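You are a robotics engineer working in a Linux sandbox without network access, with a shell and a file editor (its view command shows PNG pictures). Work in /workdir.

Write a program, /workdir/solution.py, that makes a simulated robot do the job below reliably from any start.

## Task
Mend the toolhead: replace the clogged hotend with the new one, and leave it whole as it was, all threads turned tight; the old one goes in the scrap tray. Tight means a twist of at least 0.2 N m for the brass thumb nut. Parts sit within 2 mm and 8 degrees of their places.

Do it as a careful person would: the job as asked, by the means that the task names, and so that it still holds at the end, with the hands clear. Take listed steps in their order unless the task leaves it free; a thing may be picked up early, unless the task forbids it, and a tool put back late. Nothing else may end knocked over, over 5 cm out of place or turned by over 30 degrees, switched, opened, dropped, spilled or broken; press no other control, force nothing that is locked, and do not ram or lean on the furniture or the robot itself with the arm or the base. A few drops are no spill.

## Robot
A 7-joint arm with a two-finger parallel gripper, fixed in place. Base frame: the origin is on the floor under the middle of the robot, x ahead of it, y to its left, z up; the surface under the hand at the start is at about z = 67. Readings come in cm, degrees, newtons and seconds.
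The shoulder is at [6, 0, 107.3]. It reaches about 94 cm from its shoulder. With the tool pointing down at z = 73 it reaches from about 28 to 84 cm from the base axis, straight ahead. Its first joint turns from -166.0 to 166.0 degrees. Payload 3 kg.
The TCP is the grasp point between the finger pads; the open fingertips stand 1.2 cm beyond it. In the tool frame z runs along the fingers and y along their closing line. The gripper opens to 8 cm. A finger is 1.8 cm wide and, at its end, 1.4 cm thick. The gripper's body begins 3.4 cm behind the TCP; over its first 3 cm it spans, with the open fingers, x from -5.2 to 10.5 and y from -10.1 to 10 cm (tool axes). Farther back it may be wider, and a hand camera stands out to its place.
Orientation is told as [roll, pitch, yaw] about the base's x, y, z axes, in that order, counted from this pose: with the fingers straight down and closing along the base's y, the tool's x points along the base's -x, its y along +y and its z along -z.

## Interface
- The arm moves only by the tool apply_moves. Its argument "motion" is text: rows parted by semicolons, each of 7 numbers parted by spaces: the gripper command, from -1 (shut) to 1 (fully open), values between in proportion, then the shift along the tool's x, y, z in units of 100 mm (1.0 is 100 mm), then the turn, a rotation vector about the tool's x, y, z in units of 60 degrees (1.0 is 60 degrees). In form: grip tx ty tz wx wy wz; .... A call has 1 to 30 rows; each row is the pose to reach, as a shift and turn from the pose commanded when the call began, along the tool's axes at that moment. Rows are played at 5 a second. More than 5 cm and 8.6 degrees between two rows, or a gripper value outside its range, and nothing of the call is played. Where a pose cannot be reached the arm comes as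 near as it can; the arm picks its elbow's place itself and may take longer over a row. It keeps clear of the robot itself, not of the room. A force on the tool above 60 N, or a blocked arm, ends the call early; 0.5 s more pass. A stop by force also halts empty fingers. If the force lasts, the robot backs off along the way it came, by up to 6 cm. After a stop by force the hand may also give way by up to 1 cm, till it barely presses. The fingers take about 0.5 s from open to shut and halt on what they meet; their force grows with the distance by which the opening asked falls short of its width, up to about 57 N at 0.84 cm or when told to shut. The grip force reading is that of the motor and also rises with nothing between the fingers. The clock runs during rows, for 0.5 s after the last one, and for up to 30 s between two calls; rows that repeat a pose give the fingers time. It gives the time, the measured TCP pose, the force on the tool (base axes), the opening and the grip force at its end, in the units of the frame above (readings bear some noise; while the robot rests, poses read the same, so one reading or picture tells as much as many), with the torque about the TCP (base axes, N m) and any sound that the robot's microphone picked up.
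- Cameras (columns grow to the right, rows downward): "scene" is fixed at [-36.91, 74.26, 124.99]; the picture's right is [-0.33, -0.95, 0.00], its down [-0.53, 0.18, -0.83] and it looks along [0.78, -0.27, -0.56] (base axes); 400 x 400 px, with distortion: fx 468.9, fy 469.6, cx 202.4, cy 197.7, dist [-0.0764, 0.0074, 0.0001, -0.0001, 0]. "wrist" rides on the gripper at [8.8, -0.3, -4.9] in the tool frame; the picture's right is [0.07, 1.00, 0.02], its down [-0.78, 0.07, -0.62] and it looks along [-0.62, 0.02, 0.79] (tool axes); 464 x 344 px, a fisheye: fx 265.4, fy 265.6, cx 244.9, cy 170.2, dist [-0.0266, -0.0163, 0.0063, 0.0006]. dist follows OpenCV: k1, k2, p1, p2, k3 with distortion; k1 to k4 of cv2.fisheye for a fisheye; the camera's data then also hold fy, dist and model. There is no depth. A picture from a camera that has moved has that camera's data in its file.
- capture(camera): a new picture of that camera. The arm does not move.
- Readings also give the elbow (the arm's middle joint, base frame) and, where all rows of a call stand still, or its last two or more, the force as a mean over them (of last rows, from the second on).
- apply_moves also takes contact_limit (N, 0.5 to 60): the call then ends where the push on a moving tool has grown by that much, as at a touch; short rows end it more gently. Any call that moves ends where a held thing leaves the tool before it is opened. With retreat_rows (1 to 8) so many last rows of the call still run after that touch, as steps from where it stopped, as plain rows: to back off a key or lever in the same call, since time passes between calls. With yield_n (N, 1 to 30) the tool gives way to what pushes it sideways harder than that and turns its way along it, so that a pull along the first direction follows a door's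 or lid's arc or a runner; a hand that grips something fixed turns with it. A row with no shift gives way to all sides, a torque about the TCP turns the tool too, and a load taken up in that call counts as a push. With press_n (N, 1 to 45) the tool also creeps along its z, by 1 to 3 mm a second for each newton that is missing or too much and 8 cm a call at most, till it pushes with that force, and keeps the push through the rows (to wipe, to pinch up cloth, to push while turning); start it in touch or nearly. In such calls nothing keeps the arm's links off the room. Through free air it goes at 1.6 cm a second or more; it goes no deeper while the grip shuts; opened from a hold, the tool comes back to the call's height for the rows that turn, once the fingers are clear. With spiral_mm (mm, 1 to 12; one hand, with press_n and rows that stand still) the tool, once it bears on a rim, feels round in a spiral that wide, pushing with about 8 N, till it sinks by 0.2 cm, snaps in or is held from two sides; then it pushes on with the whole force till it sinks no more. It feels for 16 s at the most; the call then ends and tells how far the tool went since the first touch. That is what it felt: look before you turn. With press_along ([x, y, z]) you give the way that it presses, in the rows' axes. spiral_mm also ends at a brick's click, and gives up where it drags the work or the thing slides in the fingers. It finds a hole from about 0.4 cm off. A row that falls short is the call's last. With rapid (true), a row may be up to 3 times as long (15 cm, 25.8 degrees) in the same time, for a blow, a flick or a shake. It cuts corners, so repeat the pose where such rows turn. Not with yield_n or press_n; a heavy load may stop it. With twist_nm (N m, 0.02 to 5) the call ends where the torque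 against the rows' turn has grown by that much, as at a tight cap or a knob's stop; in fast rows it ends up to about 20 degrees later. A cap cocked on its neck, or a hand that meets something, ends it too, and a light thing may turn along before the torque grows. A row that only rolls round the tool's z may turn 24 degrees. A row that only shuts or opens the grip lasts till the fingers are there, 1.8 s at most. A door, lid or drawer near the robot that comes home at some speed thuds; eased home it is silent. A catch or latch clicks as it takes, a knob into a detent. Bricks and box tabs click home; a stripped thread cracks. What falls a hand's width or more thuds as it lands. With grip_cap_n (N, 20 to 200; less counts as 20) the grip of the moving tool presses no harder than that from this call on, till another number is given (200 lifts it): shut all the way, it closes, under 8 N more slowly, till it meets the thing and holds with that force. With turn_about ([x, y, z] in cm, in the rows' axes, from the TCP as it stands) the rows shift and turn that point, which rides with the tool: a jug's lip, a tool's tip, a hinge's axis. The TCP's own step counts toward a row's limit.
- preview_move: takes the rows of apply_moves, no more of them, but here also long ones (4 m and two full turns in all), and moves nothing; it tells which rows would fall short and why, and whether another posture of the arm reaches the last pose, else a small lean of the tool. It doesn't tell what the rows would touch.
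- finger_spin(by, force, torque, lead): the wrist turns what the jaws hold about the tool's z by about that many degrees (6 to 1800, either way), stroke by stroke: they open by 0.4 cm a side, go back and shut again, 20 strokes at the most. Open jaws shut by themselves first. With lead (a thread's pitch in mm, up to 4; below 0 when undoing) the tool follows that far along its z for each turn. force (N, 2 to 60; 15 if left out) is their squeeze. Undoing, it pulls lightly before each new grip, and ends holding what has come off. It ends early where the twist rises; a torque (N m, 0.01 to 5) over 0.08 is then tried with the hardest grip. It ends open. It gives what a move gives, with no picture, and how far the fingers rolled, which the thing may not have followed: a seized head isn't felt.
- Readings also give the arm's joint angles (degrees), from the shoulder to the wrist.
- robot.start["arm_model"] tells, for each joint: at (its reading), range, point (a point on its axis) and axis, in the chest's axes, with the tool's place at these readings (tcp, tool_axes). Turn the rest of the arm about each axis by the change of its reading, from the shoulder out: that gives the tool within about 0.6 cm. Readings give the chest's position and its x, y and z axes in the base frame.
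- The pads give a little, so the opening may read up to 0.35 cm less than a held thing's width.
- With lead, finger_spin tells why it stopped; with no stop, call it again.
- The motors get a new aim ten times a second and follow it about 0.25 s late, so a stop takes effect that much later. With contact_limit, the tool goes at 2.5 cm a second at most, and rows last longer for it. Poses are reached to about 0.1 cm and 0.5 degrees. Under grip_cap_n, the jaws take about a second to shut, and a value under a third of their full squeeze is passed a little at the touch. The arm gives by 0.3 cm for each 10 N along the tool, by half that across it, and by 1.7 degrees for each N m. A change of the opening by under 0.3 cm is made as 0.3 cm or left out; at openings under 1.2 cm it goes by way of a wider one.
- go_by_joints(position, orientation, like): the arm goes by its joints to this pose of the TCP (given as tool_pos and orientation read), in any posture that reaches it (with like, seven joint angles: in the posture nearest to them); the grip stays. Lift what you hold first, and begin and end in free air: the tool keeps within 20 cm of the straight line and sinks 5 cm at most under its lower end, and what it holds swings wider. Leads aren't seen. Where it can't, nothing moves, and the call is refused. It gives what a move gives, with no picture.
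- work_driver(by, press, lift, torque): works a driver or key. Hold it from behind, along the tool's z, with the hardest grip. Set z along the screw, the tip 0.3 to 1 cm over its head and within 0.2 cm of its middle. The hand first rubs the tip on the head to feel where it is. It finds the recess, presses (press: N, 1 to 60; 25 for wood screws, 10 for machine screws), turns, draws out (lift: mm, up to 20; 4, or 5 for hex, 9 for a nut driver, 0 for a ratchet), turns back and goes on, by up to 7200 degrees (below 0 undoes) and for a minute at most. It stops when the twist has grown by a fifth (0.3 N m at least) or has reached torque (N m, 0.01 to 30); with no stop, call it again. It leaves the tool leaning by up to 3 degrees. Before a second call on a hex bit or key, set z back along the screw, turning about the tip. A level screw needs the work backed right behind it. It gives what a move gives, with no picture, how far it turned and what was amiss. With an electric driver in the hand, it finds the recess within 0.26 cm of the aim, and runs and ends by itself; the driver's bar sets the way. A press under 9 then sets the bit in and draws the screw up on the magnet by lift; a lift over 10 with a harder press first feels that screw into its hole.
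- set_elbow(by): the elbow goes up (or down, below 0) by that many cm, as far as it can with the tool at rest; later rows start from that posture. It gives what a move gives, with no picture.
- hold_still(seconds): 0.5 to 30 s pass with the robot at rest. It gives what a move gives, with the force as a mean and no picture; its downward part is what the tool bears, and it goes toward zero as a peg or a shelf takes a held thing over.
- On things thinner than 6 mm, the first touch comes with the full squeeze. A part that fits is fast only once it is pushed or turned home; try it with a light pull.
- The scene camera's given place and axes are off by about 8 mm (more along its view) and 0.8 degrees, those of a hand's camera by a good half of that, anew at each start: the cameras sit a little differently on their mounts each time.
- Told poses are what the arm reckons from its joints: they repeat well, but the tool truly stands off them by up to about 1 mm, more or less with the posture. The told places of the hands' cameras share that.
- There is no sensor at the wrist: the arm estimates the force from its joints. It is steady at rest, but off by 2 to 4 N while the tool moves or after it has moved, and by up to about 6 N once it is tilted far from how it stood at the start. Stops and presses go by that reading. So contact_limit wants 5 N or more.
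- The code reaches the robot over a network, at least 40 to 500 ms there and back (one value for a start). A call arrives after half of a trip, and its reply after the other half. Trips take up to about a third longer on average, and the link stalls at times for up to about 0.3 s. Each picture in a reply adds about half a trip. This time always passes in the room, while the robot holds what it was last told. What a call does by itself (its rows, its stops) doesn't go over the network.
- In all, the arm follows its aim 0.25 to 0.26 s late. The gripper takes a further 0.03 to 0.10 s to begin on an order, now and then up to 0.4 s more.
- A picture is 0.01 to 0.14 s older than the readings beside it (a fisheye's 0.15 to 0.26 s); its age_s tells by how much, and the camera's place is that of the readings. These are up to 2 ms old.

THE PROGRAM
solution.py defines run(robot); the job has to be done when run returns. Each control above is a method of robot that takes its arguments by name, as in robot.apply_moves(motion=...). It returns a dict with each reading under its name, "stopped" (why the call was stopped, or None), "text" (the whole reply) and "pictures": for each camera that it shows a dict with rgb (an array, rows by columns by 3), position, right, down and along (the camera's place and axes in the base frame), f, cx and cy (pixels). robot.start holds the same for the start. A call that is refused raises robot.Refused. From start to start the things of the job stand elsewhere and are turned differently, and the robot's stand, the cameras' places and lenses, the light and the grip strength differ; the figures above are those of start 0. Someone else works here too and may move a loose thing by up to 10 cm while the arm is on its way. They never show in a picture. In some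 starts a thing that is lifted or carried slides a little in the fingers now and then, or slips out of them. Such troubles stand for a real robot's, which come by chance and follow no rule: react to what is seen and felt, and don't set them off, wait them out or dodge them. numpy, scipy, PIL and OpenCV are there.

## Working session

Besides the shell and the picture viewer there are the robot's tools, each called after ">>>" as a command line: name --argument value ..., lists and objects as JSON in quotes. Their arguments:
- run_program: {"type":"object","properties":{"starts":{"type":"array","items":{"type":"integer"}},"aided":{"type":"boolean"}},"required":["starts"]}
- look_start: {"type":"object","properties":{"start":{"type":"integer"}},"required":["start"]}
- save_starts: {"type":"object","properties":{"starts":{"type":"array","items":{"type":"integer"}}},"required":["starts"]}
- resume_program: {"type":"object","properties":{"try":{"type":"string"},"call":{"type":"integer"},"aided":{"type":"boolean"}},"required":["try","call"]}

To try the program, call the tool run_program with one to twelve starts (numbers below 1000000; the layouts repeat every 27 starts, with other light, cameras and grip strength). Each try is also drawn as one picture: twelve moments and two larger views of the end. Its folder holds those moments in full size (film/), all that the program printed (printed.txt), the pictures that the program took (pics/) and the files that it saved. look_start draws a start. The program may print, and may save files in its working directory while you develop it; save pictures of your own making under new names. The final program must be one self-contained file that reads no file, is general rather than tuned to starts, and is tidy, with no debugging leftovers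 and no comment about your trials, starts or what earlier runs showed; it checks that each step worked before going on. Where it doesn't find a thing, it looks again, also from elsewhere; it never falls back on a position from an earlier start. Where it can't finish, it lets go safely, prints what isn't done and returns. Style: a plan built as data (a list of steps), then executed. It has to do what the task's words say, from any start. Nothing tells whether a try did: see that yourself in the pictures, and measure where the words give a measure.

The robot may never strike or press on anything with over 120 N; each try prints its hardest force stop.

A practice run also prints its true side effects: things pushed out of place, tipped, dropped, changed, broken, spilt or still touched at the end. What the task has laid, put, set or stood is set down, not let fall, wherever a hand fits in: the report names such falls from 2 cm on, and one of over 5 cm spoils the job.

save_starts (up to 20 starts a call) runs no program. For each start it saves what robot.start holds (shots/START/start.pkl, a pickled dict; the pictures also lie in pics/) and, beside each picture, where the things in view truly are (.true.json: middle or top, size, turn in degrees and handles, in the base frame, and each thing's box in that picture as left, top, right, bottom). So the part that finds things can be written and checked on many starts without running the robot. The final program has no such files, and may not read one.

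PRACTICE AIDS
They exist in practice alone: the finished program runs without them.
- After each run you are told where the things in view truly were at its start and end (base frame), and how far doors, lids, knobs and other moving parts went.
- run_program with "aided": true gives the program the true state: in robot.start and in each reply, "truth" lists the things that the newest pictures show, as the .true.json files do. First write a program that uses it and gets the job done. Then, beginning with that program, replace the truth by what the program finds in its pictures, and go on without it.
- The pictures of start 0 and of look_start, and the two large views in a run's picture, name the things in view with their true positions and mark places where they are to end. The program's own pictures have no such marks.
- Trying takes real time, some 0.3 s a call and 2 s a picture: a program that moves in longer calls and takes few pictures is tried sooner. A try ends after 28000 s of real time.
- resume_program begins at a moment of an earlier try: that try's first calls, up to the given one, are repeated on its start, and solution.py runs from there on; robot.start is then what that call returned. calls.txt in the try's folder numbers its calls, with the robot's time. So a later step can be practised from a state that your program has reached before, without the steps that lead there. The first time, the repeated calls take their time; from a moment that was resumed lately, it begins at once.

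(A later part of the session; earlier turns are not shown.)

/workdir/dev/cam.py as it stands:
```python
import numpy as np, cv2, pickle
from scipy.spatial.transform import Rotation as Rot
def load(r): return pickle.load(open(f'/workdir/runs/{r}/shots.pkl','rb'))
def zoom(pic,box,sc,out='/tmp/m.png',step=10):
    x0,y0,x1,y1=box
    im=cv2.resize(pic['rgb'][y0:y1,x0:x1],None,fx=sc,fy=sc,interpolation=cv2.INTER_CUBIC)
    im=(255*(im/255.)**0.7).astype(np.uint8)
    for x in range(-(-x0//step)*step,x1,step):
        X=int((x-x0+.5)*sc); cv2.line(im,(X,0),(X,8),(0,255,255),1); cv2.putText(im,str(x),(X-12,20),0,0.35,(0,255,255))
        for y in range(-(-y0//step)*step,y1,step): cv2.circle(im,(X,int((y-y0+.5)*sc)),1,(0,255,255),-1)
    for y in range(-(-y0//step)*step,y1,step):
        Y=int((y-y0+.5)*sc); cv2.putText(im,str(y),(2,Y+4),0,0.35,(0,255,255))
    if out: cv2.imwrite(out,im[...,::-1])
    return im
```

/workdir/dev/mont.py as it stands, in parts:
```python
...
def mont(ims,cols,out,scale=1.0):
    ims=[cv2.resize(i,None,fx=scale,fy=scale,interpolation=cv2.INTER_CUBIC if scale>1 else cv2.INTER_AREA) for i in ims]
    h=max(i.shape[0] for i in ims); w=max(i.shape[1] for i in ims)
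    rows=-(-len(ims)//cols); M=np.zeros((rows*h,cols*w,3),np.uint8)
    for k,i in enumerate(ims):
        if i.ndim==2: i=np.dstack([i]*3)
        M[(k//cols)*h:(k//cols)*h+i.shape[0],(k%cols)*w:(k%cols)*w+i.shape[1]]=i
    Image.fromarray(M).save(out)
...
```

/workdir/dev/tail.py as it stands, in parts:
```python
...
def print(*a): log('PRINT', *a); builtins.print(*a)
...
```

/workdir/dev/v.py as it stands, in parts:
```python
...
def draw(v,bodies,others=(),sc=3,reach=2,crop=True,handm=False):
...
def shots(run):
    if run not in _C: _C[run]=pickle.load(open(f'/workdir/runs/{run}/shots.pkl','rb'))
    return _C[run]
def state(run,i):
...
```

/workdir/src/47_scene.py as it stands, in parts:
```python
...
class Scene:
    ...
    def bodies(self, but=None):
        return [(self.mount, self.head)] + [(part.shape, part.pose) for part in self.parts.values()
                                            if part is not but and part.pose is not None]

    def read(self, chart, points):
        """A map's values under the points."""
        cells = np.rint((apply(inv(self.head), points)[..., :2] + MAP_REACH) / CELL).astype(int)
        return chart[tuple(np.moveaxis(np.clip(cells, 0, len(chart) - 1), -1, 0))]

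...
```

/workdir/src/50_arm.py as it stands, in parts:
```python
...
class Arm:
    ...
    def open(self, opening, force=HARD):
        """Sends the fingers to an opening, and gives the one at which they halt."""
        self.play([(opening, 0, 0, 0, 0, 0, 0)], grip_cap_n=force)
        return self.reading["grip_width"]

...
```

```bash
cd /workdir && awk '$1>=586 && $1<=646' runs/030_start26/log.txt | cut -c1-220; awk '$1>=337 && $1<=412' runs/030_start26/log.txt | grep -v refine| cut -c1-200
```

```text
 586.7     . 347 hold_ [-9.93 -9.1   3.57] 30.2 [1.  1.4] F [-1.4, 1.8, -0.2] T 0.03 w 2.48 59.00 [ 61  30   3 120  -1  31  -5]  
 586.7 shot 54
 586.7 in_hand right nut [ 0.03 -0.01 -0.03 -0.18 -0.42  0.01] 0.71 2.68 2.68
 586.7 in_hand right nut [ 0.03 -0.01 -0.03 -0.18 -0.42  0.01] 0.71 2.68 2.68
 586.7   est right nut [-9.89 -9.08  2.55] true [-9.92 -9.07  2.58] err [ 0.02 -0.01 -0.03] dyaw -135.20 tilt 1.45 [78.5, 80.5]
 589.8     . 349 apply [-4.43 -7.06  6.64] 88.6 [0.5 0.7] F [-2.0, 1.6, -0.6] T -0.07 w 1.52 0.00 [ 50  34  14 108 -13  40 -56] stopped in row 10: the held thing left the tool; the commanded pose is now the measured one 
 590.9     . 350 apply [-4.44 -7.08  6.62] 88.4 [0.5 0.7] F [-2.3, 2.5, -2.3] T -0.09 w 0.00 44.50 [ 50  34  14 108 -13  40 -56]  
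 590.9 PRINT start the right nut: the right nut has slipped out of the fingers
 590.9 ===== start the right nut
 591.8     . 351 apply [-4.45 -7.15  8.62] 88.4 [0.5 0.7] F [-0.2, 0.8, -1.4] T -0.04 w 0.00 44.80 [ 50  32  15 108 -12  42 -56]  
 595.5     . 352 apply [-2.95 -6.92  8.72] -0.0 [0. 0.] F [-1.3, -1.2, -0.5] T -0.09 w 8.00 0.00 [ 63  33   0 105   0  42  24]  
 596.6     . 353 hold_ [-2.93 -6.98  8.71] 0.2 [0. 0.] F [-1.2, -0.5, 0.5] T -0.11 w 8.00 0.10 [ 63  33   0 105   0  42  23]  
 596.6 shot 55
 596.6 refine right nut 1 [ 0.45 -0.08 -0.09  6.64  3.28  0.02] 0.16 0.77
 596.6 refine right nut 1 [ 0.29 -0.    0.21  7.22  0.43 -0.01] 0.19 0.63
 596.6 refine right nut 1 [ 0.28  0.01  0.24  6.44  1.55 -0.03] 0.19 0.54
 596.6 refine right nut 1 [ 0.3   0.    0.2   5.65  4.01 -0.02] 0.19 0.63
 596.6 refine right nut 1 [-0.02 -0.05 -0.03 -0.4  -0.22 -0.  ] 0.02 -2.51
 599.9     . 355 apply [-1.05 10.01 24.03] 0.2 [0. 0.] F [0.9, -0.5, -1.3] T -0.13 w 8.00 0.00 [73 41  3 68 -2 72 36]  
 601.1     . 356 hold_ [-1.03 10.   24.04] 0.2 [0. 0.] F [0.3, 0.4, -1.6] T -0.12 w 8.00 0.00 [73 41  3 68 -2 72 36]  
 601.1 shot 56
 601.1 refine right nut 1 [ 0.02 -0.01 -0.03 -5.57  5.93  0.19] 0.48 2.35
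 601.1 refine right nut 1 [ 0.04 -0.02 -0.03 -2.31 -2.79  0.03] 0.74 2.23
 601.1 refine right nut 1 [-0.   -0.02 -0.01 -3.19 -0.84  0.11] 0.60 2.22
 601.1 refine right nut 1 [ 0.07 -0.05  0.03 -1.46 -0.07  0.01] 0.71 2.11
 601.1 refine right nut 1 [ 0.    0.    0.    0.02  0.01 -0.  ] 0.02 -2.93
 601.1   est right nut [-6.39 -3.38  1.18] true [-6.82 -3.46  1.48] err [ 0.43  0.08 -0.29] dyaw 40.74 tilt 57.24 [76.6, 80.2]
 604.9     . 358 apply [-4.86 -2.12  8.66] 60.1 [0.  0.1] F [-1.6, 1.5, -0.3] T -0.15 w 8.00 0.10 [ 59  34  10 104  -8  43 -27]  
 606.1     . 359 hold_ [-4.83 -2.13  8.7 ] 59.8 [0.  0.2] F [-2.7, 0.9, -0.7] T -0.18 w 8.00 0.20 [ 59  34  10 104  -8  43 -27]  
 606.1 shot 57
 606.1 refine right nut 1 [ 0.01 -0.07  0.06 -1.08 -1.   -0.01] 0.28 -0.53
 609.4     . 361 apply [-4.07 -3.55  8.72] 0.1 [0.2 0.1] F [-0.4, 0.8, -0.4] T 0.01 w 8.00 0.00 [ 68  34  -2 104   2  42  25]  
 610.6     . 362 hold_ [-4.09 -3.54  8.72] 0.1 [0.2 0.1] F [-0.9, 2.0, -1.0] T -0.02 w 8.00 0.00 [ 68  34  -2 104   2  42  25]  
 610.6 shot 58
 610.6 refine right nut 1 [ 0.31  0.19 -0.4   2.5   1.24  0.09] 0.51 2.39
 610.6 refine right nut 1 [ 0.29  0.27 -0.43 -3.41  0.1   0.05] 0.53 2.43
 610.6 refine right nut 1 [ 0.19  0.22 -0.49 -2.32 -5.82  0.04] 0.50 2.43
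 610.6 refine right nut 1 [  0.     0.17  -0.52  -3.08 -19.27  -0.41] 0.43 2.24
 610.6 refine right nut 1 [ 0.15  0.09 -0.25  0.71 -1.6   0.01] 0.49 2.34
 610.6   est right nut [-6.23 -3.41  0.91] true [-6.82 -3.46  1.48] err [ 0.59  0.05 -0.56] dyaw 40.75 tilt 58.84 [76.6, 80.2]
 610.6 grip right nut 0.91 -0.07 [array([[ 0.98, -0.  , -0.17,  0.25],       [-0.  , -1.  ,  0.  ,  0.  ],       [-0.17,  0.  , -0.98,  2.3 ],       [ 0.  ,  0.  ,  0.  ,  1.  ]]), np.float64(2.480625010284677), np.float
 617.6     . 364 apply [-9.93 -3.    4.08] 173.7 [-0.5 48.9] F [0.6, -1.9, 0.7] T 0.26 w 3.70 0.10 [  77   31   -5  121 -115   29  -32]  
 618.7     . 365 hold_ [-9.92 -3.01  4.07] 173.5 [-0.4 48.9] F [0.3, -2.5, 0.8] T 0.29 w 3.70 0.00 [  77   31   -5  121 -114   29  -32]  
 618.7 shot 59
 618.7 refine right nut 2 [-0.07 -0.13  0.04 -1.13  0.8   0.  ] 0.37 2.29
 618.7   est right nut [-6.36 -3.44  0.97] true [-6.82 -3.46  1.48] err [ 0.46  0.01 -0.51] dyaw 40.75 tilt 58.04 [76.6, 80.2]
 618.7 grip right nut 0.89 -0.14 [array([[ 0.98, -0.  , -0.17,  0.25],       [-0.  , -1.  ,  0.  ,  0.  ],       [-0.17,  0.  , -0.98,  2.3 ],       [ 0.  ,  0.  ,  0.  ,  1.  ]]), np.float64(2.480625010284677), np.float
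 620.3     . 367 apply [-9.22 -3.14  3.49] 172.8 [ 0.3 47.9] F [-0.2, 1.6, -0.7] T -0.07 w 3.70 0.00 [  77   32   -6  119 -111   28  -35]  
 621.3     . 368 apply [-8.87 -3.07  3.14] 172.8 [ 0.3 47.9] F [-2.6, -0.8, 0.1] T 0.16 w 3.70 0.00 [  76   33   -6  118 -112   28  -35]  
 623.0     . 369 apply [-7.37 -3.35  1.81] 172.8 [ 0.3 47.9] F [-1.6, 1.7, 0.1] T -0.24 w 3.70 0.10 [  75   36   -6  115 -113   27  -34]  
 624.7     . 370 apply [-7.4  -3.33  1.83] 172.8 [ 0.2 48. ] F [-1.0, 1.9, 0.2] T -0.22 w 2.50 17.20 [  75   36   -6  115 -113   28  -34]  
 625.6     . 371 apply [-7.4  -3.33  1.83] 172.8 [ 0.2 47.9] F [-1.0, 1.8, 0.3] T -0.23 w 2.45 57.60 [  75   36   -6  115 -113   28  -34]  
 627.0     . 372 apply [-7.43 -3.32  3.37] 172.8 [ 0.2 47.9] F [-1.4, 1.2, -2.8] T -0.13 w 2.45 58.10 [  75   34   -6  116 -111   27  -36]  
 628.2     . 373 hold_ [-7.44 -3.32  3.46] 172.8 [ 0.2 47.9] F [-0.4, 0.0, -2.3] T 0.00 w 2.45 58.00 [  75   34   -6  116 -111   27  -36]  
 628.2 shot 60
 628.2 in_hand right nut [-0.17  0.01 -0.11 -0.08  2.1  -0.01] 0.30 2.09 2.39
 628.2 in_hand right nut [-0.1   0.   -0.08 -0.1  -2.33 -0.05] 0.30 2.09 2.39
 628.2   est right nut [-6.57 -3.43  2.58] true [-6.9  -3.39  3.18] err [ 0.33 -0.04 -0.59] dyaw -140.27 tilt 60.14 [78.2, 82.0]
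 630.0     . 375 hold_ [-7.43 -3.32  3.46] 172.8 [ 0.2 47.9] F [-0.5, 0.0, -2.4] T -0.01 w 2.45 58.50 [  75   34   -6  116 -111   27  -36]  
 630.0 shot 61
 630.0 in_hand right nut [-0.01  0.01  0.   -0.23  0.43  0.02] 0.29 2.30 2.37
 630.0 in_hand right nut [-0.04  0.01 -0.03 -0.15 -3.15 -0.05] 0.26 2.30 2.37
 630.0   est right nut [-6.56 -3.44  2.58] true [-6.9  -3.39  3.18] err [ 0.34 -0.04 -0.6 ] dyaw -140.27 tilt 60.57 [78.2, 82.0]
 636.5     . 377 apply [-10.32  -9.01   3.5 ] 0.4 [ -0.1 -12.8] F [-0.9, 1.1, -2.9] T -0.10 w 2.45 58.30 [ 76  28 -11 130  -4  11  30]  
 637.5     . 378 apply [-10.31  -9.03   2.71] -0.1 [ -0.2 -12.8] F [-0.4, 0.4, 0.0] T -0.11 w 2.45 58.50 [ 76  30 -11 129  -4  10  31]  
 639.4     . 379 apply [-10.36  -9.07   2.01] -0.0 [ -0.2 -12.7] F [-0.7, 0.2, 4.2] T -0.07 w 2.45 58.70 [ 76  31 -11 129  -4   9  31] stopped in row 6: the force on the tool changed by as much as was asked; the commande
 640.8     . 380 apply [-10.3   -9.02   2.  ] -0.0 [ -0.2 -12.7] F [-0.6, 0.9, -0.3] T -0.07 w 2.45 57.70 [ 76  31 -11 129  -4  10  31] stopped in row 3: the force on the tool changed by as much as was asked; the command
 640.8 set_down right nut -12.66 0.30 -0.20
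 641.8     . 381 apply [-10.29  -9.01   2.  ] -0.0 [ -0.2 -12.7] F [-0.6, 1.1, -0.3] T -0.07 w 3.45 0.00 [ 76  31 -11 129  -4  10  31]  
 643.1     . 382 apply [-11.02  -8.97   4.96] -0.0 [ -0.1 -12.8] F [-2.3, 1.3, -1.1] T -0.22 w 3.45 0.00 [ 77  26 -12 131  -4  12  32]  
 644.8     . 383 apply [-8.55 -8.98  8.64] 0.1 [-0.3 -0. ] F [-1.0, -1.0, 0.0] T -0.15 w 7.95 0.10 [ 68  25  -4 119   3  36  22]  
 646.0     . 384 hold_ [-8.52 -9.01  8.69] 0.1 [-0.2 -0.1] F [0.3, 0.2, -0.2] T -0.18 w 7.95 0.20 [ 68  25  -4 119   3  36  22]  
 646.0 shot 62
 646.0 refine right nut 1 [-0.09 -0.01  0.11 -1.47 -4.19 -0.01] 0.70 2.51
 646.0 refine right nut 1 [-0.09 -0.01  0.1  -0.16 -4.38 -0.01] 0.70 2.51
 646.0 refine right nut 1 [-0.09 -0.01  0.1   0.91 -4.29 -0.01] 0.70 2.51
 646.0 refine right nut 1 [-0.09 -0.01  0.11  1.94 -3.96 -0.01] 0.70 2.51
 646.0 refine right nut 1 [-0.09 -0.1  -0.22 -0.74 -0.    0.03] 0.46 2.29
 646.0   est right nut [-9.98 -9.03  1.11] true [-9.85 -9.    0.98] err [-0.13 -0.03  0.13] dyaw -155.69 tilt 175.56 [76.9, 78.9]
 337.7     . 177 hold_ [ 2.35 17.29  9.37] 0.4 [ 5.  -6.6] F [-1.0, 0.5, -1.7] T 0.07 w 8.00 0.00 [80 62 -4 53  4 56 36]  
 337.7 shot 25
 337.7   est clogged hotend [ 1.88 18.15  1.65] true [ 1.87 18.17  1.58] err [ 0.01 -0.02  0.08] dyaw 0.53 tilt 2.80 [77.3, 79.7]
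 337.7 ===== fit the new hotend
 341.6     . 179 apply [  2.35 -18.18   9.41] 0.4 [ 0.3 -0.4] F [-2.1, 2.5, 0.6] T -0.19 w 8.00 0.00 [ 60  34  -8 102   7  44   8]  
 342.8     . 180 hold_ [  2.38 -18.18   9.41] 0.4 [ 0.2 -0.4] F [-1.6, 2.3, 1.2] T -0.15 w 8.00 0.10 [ 60  35  -9 102   7  44   8]  
 342.8 shot 26
 342.8   est new hotend [  0.79 -18.13   1.05] true [  0.74 -18.16   1.18] err [ 0.05  0.02 -0.13] dyaw 0.19 tilt 1.11 [76.9, 79.3]
 342.8 grip new hotend -22.57 -0.17 [array([[-1. ,  0. ,  0. ,  0. ],       [ 0. ,  1. ,  0. ,  0. ],       [ 0. ,  0. , -1. ,  0.5],       [ 0. ,  0. ,  0. ,  1. ]]), np.float64(2.2109918569928646), 
 349.5     . 182 apply [  0.91 -18.23   4.88] 84.9 [-0.4 -1.1] F [-0.6, 3.0, -0.2] T -0.06 w 3.40 0.00 [ 45  37   8 105  -6  38 -68]  
 350.7     . 183 hold_ [  0.92 -18.24   4.9 ] 84.7 [-0.4 -1.1] F [-0.7, 3.1, -0.4] T -0.07 w 3.40 0.10 [ 45  37   8 105  -6  38 -68]  
 350.7 shot 27
 350.7   est new hotend [  0.74 -18.12   1.14] true [  0.74 -18.16   1.18] err [ 0.    0.04 -0.03] dyaw -0.53 tilt 0.76 [76.9, 79.3]
 350.7 grip new hotend -22.58 -0.27 [array([[-1. ,  0. ,  0. ,  0. ],       [ 0. ,  1. ,  0. ,  0. ],       [ 0. ,  0. , -1. ,  0.5],       [ 0. ,  0. ,  0. ,  1. ]]), np.float64(2.2109918569928646), 
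 352.4     . 185 apply [  0.94 -18.19   4.14] 84.3 [-0.3  0.6] F [-1.0, 2.8, 0.2] T -0.09 w 3.40 0.00 [ 47  38   6 104  -8  38 -66]  
 353.5     . 186 apply [  0.92 -18.15   3.48] 84.3 [-0.4  0.6] F [-2.3, -0.1, 0.3] T 0.11 w 3.40 0.00 [ 47  39   6 104  -8  37 -66]  
 355.3     . 187 apply [  0.98 -18.11   1.54] 84.3 [-0.4  0.6] F [-0.8, 2.3, -0.1] T 0.09 w 3.40 0.20 [ 47  41   6 103  -8  36 -66]  
 357.0     . 188 apply [  0.96 -18.11   1.55] 84.3 [-0.4  0.6] F [-0.9, 2.3, -0.1] T 0.09 w 2.25 18.20 [ 47  41   6 103  -8  36 -66]  
 357.8     . 189 apply [  0.96 -18.11   1.55] 84.3 [-0.4  0.6] F [-1.0, 2.3, -0.1] T 0.08 w 2.20 58.40 [ 47  41   6 103  -8  36 -66]  
 359.3     . 190 apply [  0.92 -18.13   3.06] 84.3 [-0.4  0.6] F [-0.1, 1.5, -0.5] T -0.16 w 2.20 57.60 [ 46  40   6 104  -8  37 -66]  
 360.4     . 191 hold_ [  0.93 -18.13   3.05] 84.3 [-0.4  0.6] F [-0.1, 1.5, -0.5] T -0.14 w 2.20 57.90 [ 47  40   6 104  -8  37 -66]  
 360.4 shot 28
 360.4 in_hand new hotend [ 0.12 -0.07 -0.04  0.23 -0.12 -1.95] 0.54 1.90 2.12
 360.4 in_hand new hotend [ 0.23 -0.05  0.1   0.43 -1.7  -1.31] 0.40 1.90 2.12
 360.4   est new hotend [  0.77 -18.28   2.69] true [  0.89 -18.28   2.68] err [-0.13  0.01  0.01] dyaw 1.43 tilt 0.68 [78.4, 80.8]
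 364.5     . 193 apply [ 0.21 -0.24  7.16] -1.0 [ 0.1 -0.3] F [2.1, -0.6, -1.6] T -0.21 w 2.20 57.60 [75 44 -9 89  8 47 24]  
 366.2     . 194 apply [ 0.2  -0.16  4.94] -1.0 [ 0.1 -0.3] F [-1.4, 0.7, 0.4] T -0.07 w 2.20 58.00 [74 46 -8 89  8 46 24]  
 367.3     . 195 hold_ [ 0.19 -0.16  4.94] -1.0 [ 0.1 -0.3] F [-1.5, 0.6, 0.1] T -0.07 w 2.20 57.70 [74 46 -8 89  8 46 24]  
 367.3 shot 29
 367.3 in_hand new hotend [ 0.05 -0.02 -0.02  0.12  0.48 -0.58] 0.49 2.34 2.38
 367.3 in_hand new hotend [ 0.1   0.    0.04 -0.41 -0.39 -0.01] 0.28 2.34 2.38
 367.3   est new hotend [-0.02 -0.03  4.59] true [ 0.04 -0.18  4.58] err [-0.06  0.15  0.02] dyaw 1.70 tilt 0.27 [80.2, 82.7]
 367.3 head_in [-0.04  0.   -0.04 -0.02 -0.03  0.01] 0.67
 369.1     . 197 apply [ 0.18 -0.18  4.66] -2.0 [ 0.2 -1. ] F [-2.7, 0.7, -0.8] T 0.02 w 2.20 57.50 [75 46 -9 90  8 44 25]  
 369.9     . 198 apply [ 0.15 -0.18  4.4 ] -2.0 [ 0.2 -1. ] F [-1.9, 0.9, 0.0] T 0.09 w 2.20 58.00 [75 46 -9 90  8 44 25]  
 373.7     . 199 apply [ 0.14 -0.05  4.03] -1.9 [ 0.2 -1. ] F [-2.9, -1.0, 0.4] T -0.09 w 2.20 58.00 [74 47 -8 89  8 44 25] stopped in row 15: the force on the tool changed by as much as was asked; th
 375.2     . 200 apply [ 0.15 -0.05  3.94] -1.6 [ 0.2 -1.2] F [-2.3, 0.4, 1.2] T -0.03 w 2.20 57.90 [74 47 -8 89  8 43 25] stopped in row 4: the force on the tool changed by as much as was asked; the 
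 375.2 insert new hotend (0, 0) [0.04 0.08 0.99]
 375.2   est new hotend [-0.05  0.08  3.59] true [ 0.03 -0.04  3.58] err [-0.08  0.12  0.01] dyaw 2.11 tilt 0.72 [79.2, 81.8]
 376.4     . 201 apply [ 0.28 -0.1   4.97] -2.1 [ 0.1 -0.6] F [-1.5, 1.5, -2.8] T -0.18 w 2.20 58.10 [74 46 -8 89  8 45 25]  
 377.3     . 202 apply [ 0.23 -0.17  4.93] -2.1 [-0.4 -0.3] F [-2.1, 1.6, -3.0] T -0.14 w 2.20 58.00 [74 46 -9 88  8 46 25]  
 378.4     . 203 hold_ [ 0.24 -0.18  4.93] -2.1 [-0.4 -0.3] F [-2.1, 1.6, -2.9] T -0.14 w 2.20 58.00 [74 46 -9 88  8 46 25]  
 378.4 shot 30
 378.4 in_hand new hotend [-0.02 -0.01 -0.01 -0.02 -0.03 -0.13] 0.52 2.19 2.37
 378.4 in_hand new hotend [ 0.19  0.02  0.08 -0.47 -1.48  0.57] 0.28 2.19 2.37
 378.4   est new hotend [ 0.05 -0.06  4.59] true [ 0.12 -0.25  4.58] err [-0.07  0.19  0.01] dyaw 1.73 tilt 0.38 [80.2, 82.7]
 378.4 head_in [ 0.   -0.   -0.05 -0.03 -0.03  0.01] 0.67
 380.2     . 205 apply [ 0.21 -0.18  4.68] -2.6 [-0.4 -0.3] F [-2.0, 2.0, 0.4] T 0.05 w 2.20 58.10 [74 46 -9 88  8 46 26]  
 381.1     . 206 apply [ 0.13 -0.14  4.39] -2.6 [-0.4 -0.3] F [-1.4, -0.3, -1.0] T -0.01 w 2.20 58.30 [74 47 -9 89  8 45 26]  
 386.3     . 207 apply [ 0.16 -0.04  3.96] -1.8 [-0.5 -0.4] F [-2.3, 0.0, 2.2] T 0.11 w 2.20 58.00 [74 47 -8 88  8 45 25] stopped in row 23: the force on the tool changed by as much as was asked; the 
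 387.6     . 208 apply [ 0.17 -0.05  3.98] -2.0 [-0.4 -0.3] F [-3.7, 0.2, 1.5] T 0.20 w 2.20 58.10 [74 47 -8 88  8 45 26] stopped in row 3: the force on the tool changed by as much as was asked; the c
 387.6 insert new hotend (0, 0) [0.03 0.07 1.04]
 387.6   est new hotend [-0.03  0.07  3.64] true [ 0.03 -0.04  3.58] err [-0.06  0.11  0.06] dyaw 1.83 tilt 0.38 [79.3, 81.8]
 388.7     . 209 apply [ 0.32 -0.14  4.91] -2.5 [-0.3 -0.1] F [-0.8, 0.8, -1.9] T 0.03 w 2.20 58.00 [74 46 -8 88  8 46 26]  
 389.5     . 210 apply [ 0.28 -0.17  4.96] -3.0 [ 0.1 -0.4] F [-0.8, 0.4, -1.6] T 0.05 w 2.20 58.30 [74 46 -8 89  8 46 26]  
 390.7     . 211 hold_ [ 0.27 -0.15  4.95] -2.9 [ 0.1 -0.4] F [-0.4, 0.1, -1.1] T 0.04 w 2.20 58.00 [74 46 -8 89  8 46 26]  
 390.7 shot 31
 390.7 in_hand new hotend [-0.01  0.    0.   -0.02  0.04  0.07] 0.50 2.31 2.40
 390.7 in_hand new hotend [ 0.02  0.02 -0.02 -0.09  0.6   0.57] 0.40 2.31 2.40
 390.7   est new hotend [ 0.09 -0.03  4.61] true [ 0.18 -0.17  4.58] err [-0.09  0.14  0.03] dyaw 1.86 tilt 0.23 [80.2, 82.8]
 390.7 head_in [-0.    0.01 -0.04 -0.02 -0.04  0.  ] 0.67
 392.5     . 213 apply [ 0.12 -0.17  4.63] -2.9 [ 0.1 -0.4] F [-0.7, 1.1, -1.8] T 0.11 w 2.20 57.60 [74 46 -8 89  8 45 26]  
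 393.4     . 214 apply [ 0.05 -0.08  4.41] -2.9 [ 0.1 -0.4] F [-0.9, 0.5, -1.0] T 0.08 w 2.20 58.30 [74 46 -8 89  8 45 26]  
 397.8     . 215 apply [ 0.09 -0.09  4.1 ] -2.7 [ 0.1 -0.6] F [0.9, 6.0, 2.5] T 0.28 w 2.20 58.10 [74 46 -8 89  8 44 26] stopped in row 19: the force on the tool changed by as much as was asked; the c
 399.4     . 216 apply [ 0.07 -0.1   4.05] -2.0 [-0.  -0.8] F [0.5, 4.2, -0.8] T 0.36 w 2.20 58.10 [74 46 -8 89  8 44 25] stopped in row 5: the force on the tool changed by as much as was asked; the c
 399.4 insert new hotend (-0.12, 0) [0.07 0.01 1.1 ]
 399.4   est new hotend [-0.11  0.02  3.7 ] true [-0.03 -0.12  3.68] err [-0.07  0.14  0.03] dyaw 1.76 tilt 0.27 [79.3, 81.9]
 400.4     . 217 apply [-0.03 -0.2   4.89] -2.5 [-0.1 -0.1] F [0.1, 0.6, -1.4] T -0.13 w 2.20 57.50 [74 46 -8 89  8 46 26]  
 401.3     . 218 apply [-0.02 -0.18  4.98] -2.5 [-0.1 -0.1] F [-1.1, -0.1, -1.6] T -0.14 w 2.20 58.10 [74 46 -8 89  8 46 26]  
 402.4     . 219 hold_ [-0.01 -0.19  4.98] -2.5 [-0.1 -0.1] F [-1.2, -0.1, -1.6] T -0.14 w 2.20 58.40 [74 46 -8 89  8 46 26]  
 402.4 shot 32
 402.4 in_hand new hotend [ 0.03 -0.   -0.01 -0.02 -0.36  0.09] 0.50 2.28 2.35
 402.4 in_hand new hotend [ 0.21  0.02  0.07 -0.09  0.15  0.74] 0.41 2.28 2.35
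 402.4   est new hotend [-0.22 -0.07  4.64] true [-0.1  -0.2   4.58] err [-0.12  0.13  0.07] dyaw 2.17 tilt 0.09 [80.3, 82.8]
 402.4 head_in [-0.02 -0.   -0.05 -0.03 -0.04  0.01] 0.65
 404.3     . 221 apply [ 0.17 -0.17  4.68] -2.5 [-0.1 -0.1] F [-1.7, -0.4, -0.6] T -0.02 w 2.20 57.80 [74 46 -8 89  8 46 26]  
 405.2     . 222 apply [ 0.14 -0.16  4.44] -2.5 [-0.1 -0.1] F [-0.8, 0.3, -0.8] T -0.06 w 2.20 58.50 [74 46 -8 88  8 46 26]  
 408.6     . 223 apply [ 0.21 -0.06  4.09] -2.5 [-0.2 -0. ] F [-1.0, -0.2, 0.5] T -0.06 w 2.20 58.40 [74 47 -8 88  8 46 26] stopped in row 14: the force on the tool changed by as much as was asked; th
 410.0     . 224 apply [ 0.21 -0.06  4.08] -2.4 [-0.2  0. ] F [-2.5, 0.3, 0.9] T 0.01 w 2.20 58.20 [74 47 -8 88  8 46 26] stopped in row 3: the force on the tool changed by as much as was asked; the c
 410.0 insert new hotend (0.12, 0) [-0.04  0.06  1.15]
 410.0   est new hotend [0.   0.06 3.74] true [ 0.03 -0.04  3.68] err [-0.03  0.1   0.07] dyaw 2.27 tilt 0.21 [79.4, 81.9]
 411.1     . 225 apply [ 0.21 -0.11  4.93] -2.5 [-0.1  0. ] F [-0.8, 1.0, -1.0] T 0.03 w 2.20 57.90 [74 46 -8 88  8 46 26]  
```

```bash
cd /workdir && cat > /tmp/a.py <<'E'
exec(open('/workdir/dev/v.py').read())
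ims=[]
run='030_start26'
for i,j in ((28,28),(30,31)):
    view,sc=state(run,i); part=sc.parts['new hotend']; g=shots(run)[j]['grip']
    im=draw(view,[(part.shape,view.tool@g)],sc.bodies(but=part),sc=4); ims.append(im)
    print(g)
ims.append(cv2.resize(view.rgb.astype(np.uint8),None,fx=2,fy=2))
mont(ims,3,'/tmp/m.png')
ims=[]
for i in (55,57,58,59,60):
    view,sc=state(run,i); part=sc.parts['right nut']; P=shots(run)[i+1]['poses']['right nut']
    ims.append(draw(view,[(part.shape,P)],sc.bodies(but=part),sc=1.5,crop=False))
mont(ims,3,'/tmp/m2.png')
E
python /tmp/a.py
```

```text
[[-1.   -0.01 -0.    0.03]
 [-0.01  1.   -0.01  0.22]
 [ 0.   -0.01 -1.    0.4 ]
 [ 0.    0.    0.    1.  ]]
[[-1.    0.04 -0.01  0.2 ]
 [ 0.04  1.   -0.    0.12]
 [ 0.01 -0.   -1.    0.34]
 [ 0.    0.    0.    1.  ]]
```

View /tmp/m.png

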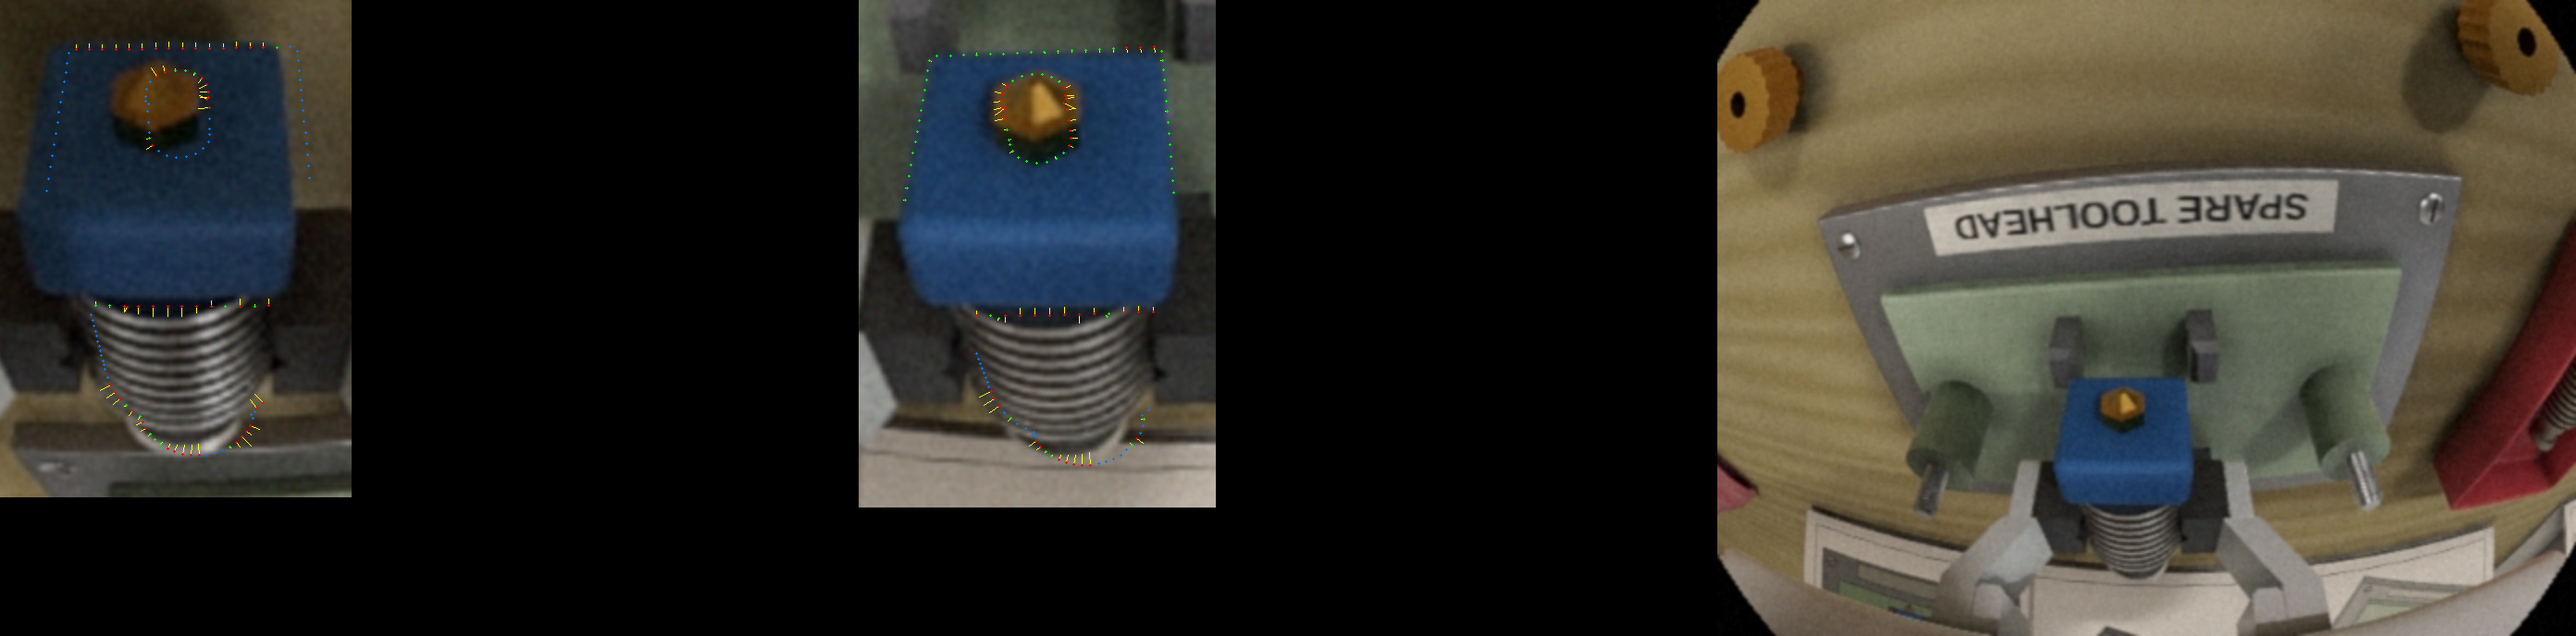

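View /tmp/m2.png

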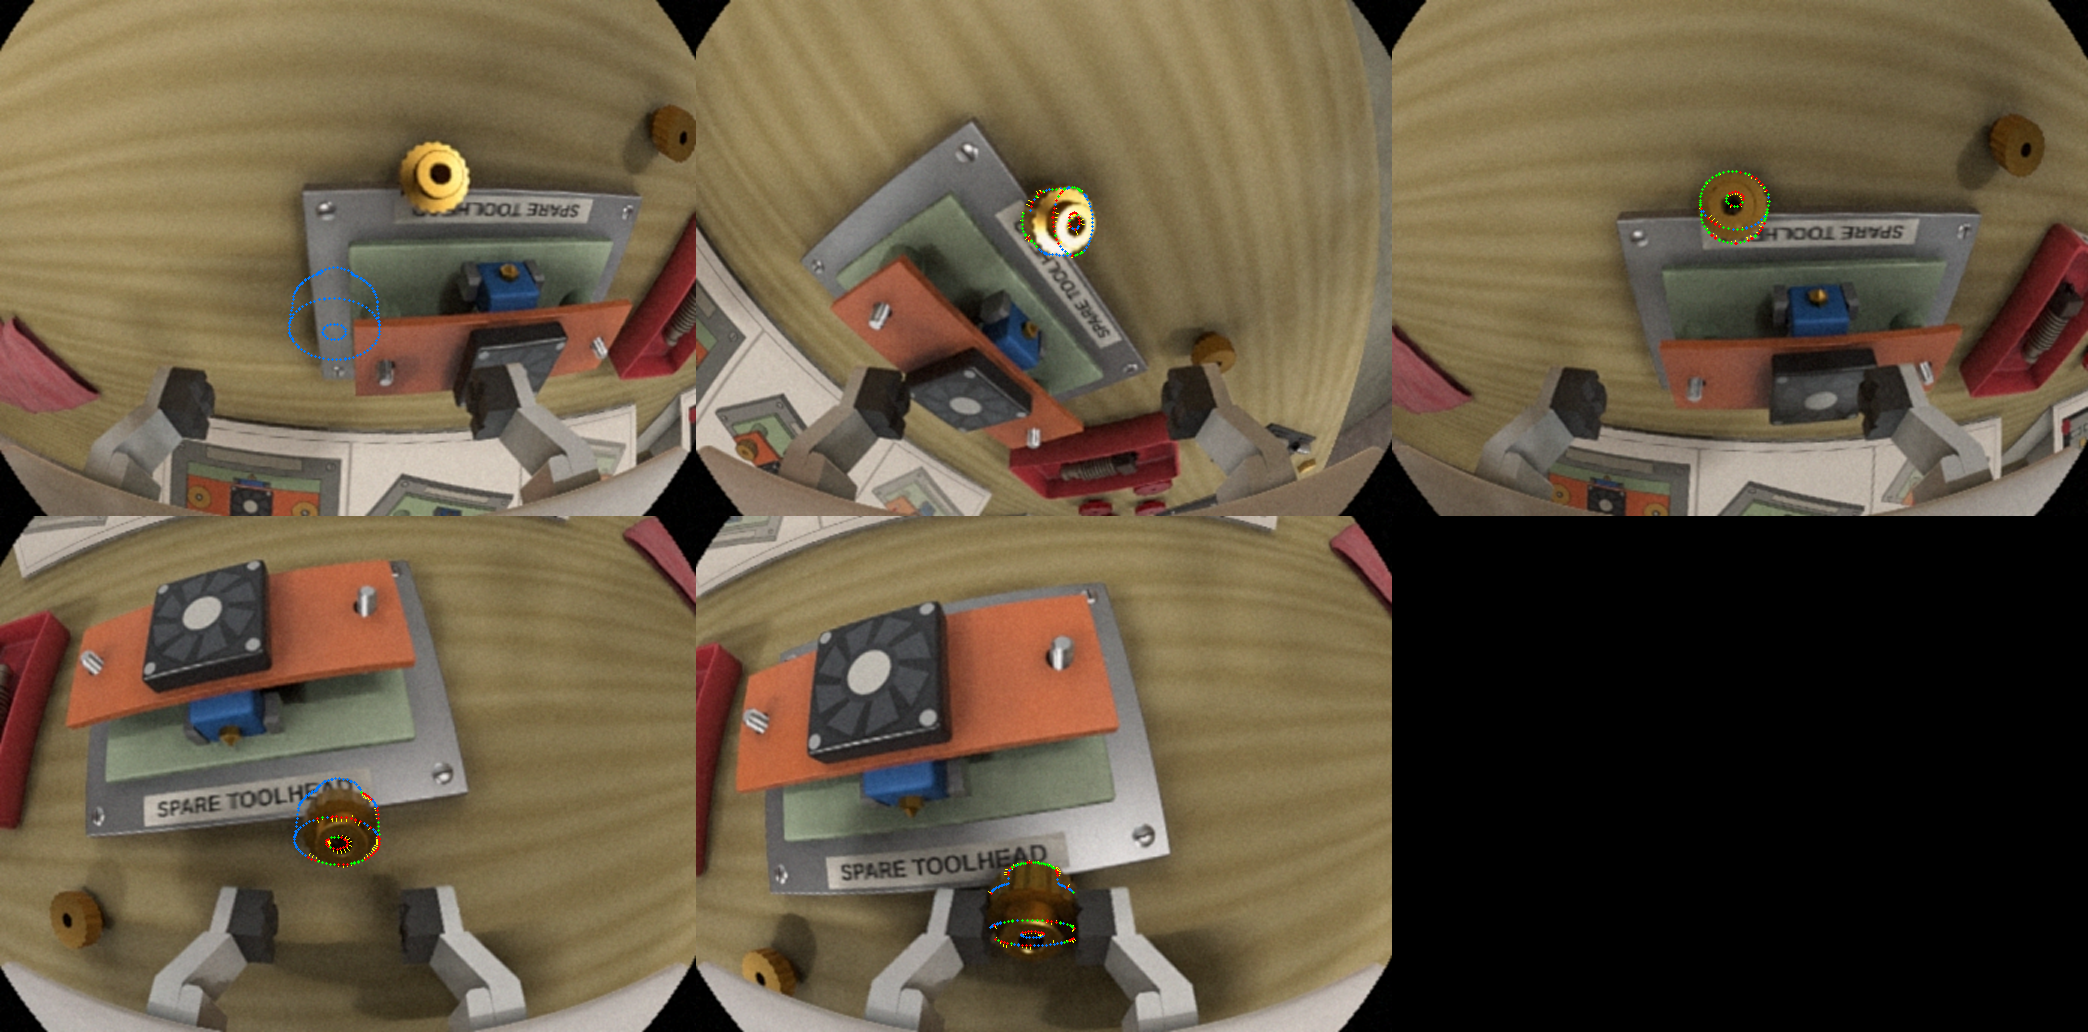

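```bash
cd /workdir && cat runs/030_start*/log.txt runs/029_start*/log.txt | grep -o "stopped in row.*" | sed 's/[0-9]\+/N/g' | cut -c1-330 | sort | uniq -c | sort -rn | head -20
```

```text
    476 stopped in row N: the force on the tool changed by as much as was asked; the commanded pose now lies on the row's line, as far along as the tool got stopped in row N: the force on the tool changed by as much as was asked; the commanded pose now lies on the row's line, as far along as the tool got
     38 stopped in row N: the force on the tool changed by as much as was asked; the commanded pose now lies on the row's line, as far along as the tool got stops so far: N, the hardest at N N / stopped in row N: the force on the tool changed by as much as was asked; the commanded pose now lies on the row's line, as far along as the too
     11 stopped in row N: the torque grew by the amount asked; the commanded pose is now the measured one stopped in row N: the torque grew by the amount asked; the commanded pose is now the measured one
     11 stopped in row N: the held thing left the tool; the commanded pose is now the measured one stopped in row N: the held thing left the tool; the commanded pose is now the measured one
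      7 stopped in row N: the force on the tool passed its limit at N N (the readings are from after the stop); the commanded pose is now the measured one stops so far: N, the hardest at N N / stopped in row N: the force on the tool passed its limit at N N (the readings are from after the stop); the commanded pose is now the measured on
      4 stopped in row N: the torque grew by the amount asked; the commanded pose is now the measured one stops so far: N, the hardest at N N / stopped in row N: the torque grew by the amount asked; the commanded pose is now the measured one
```

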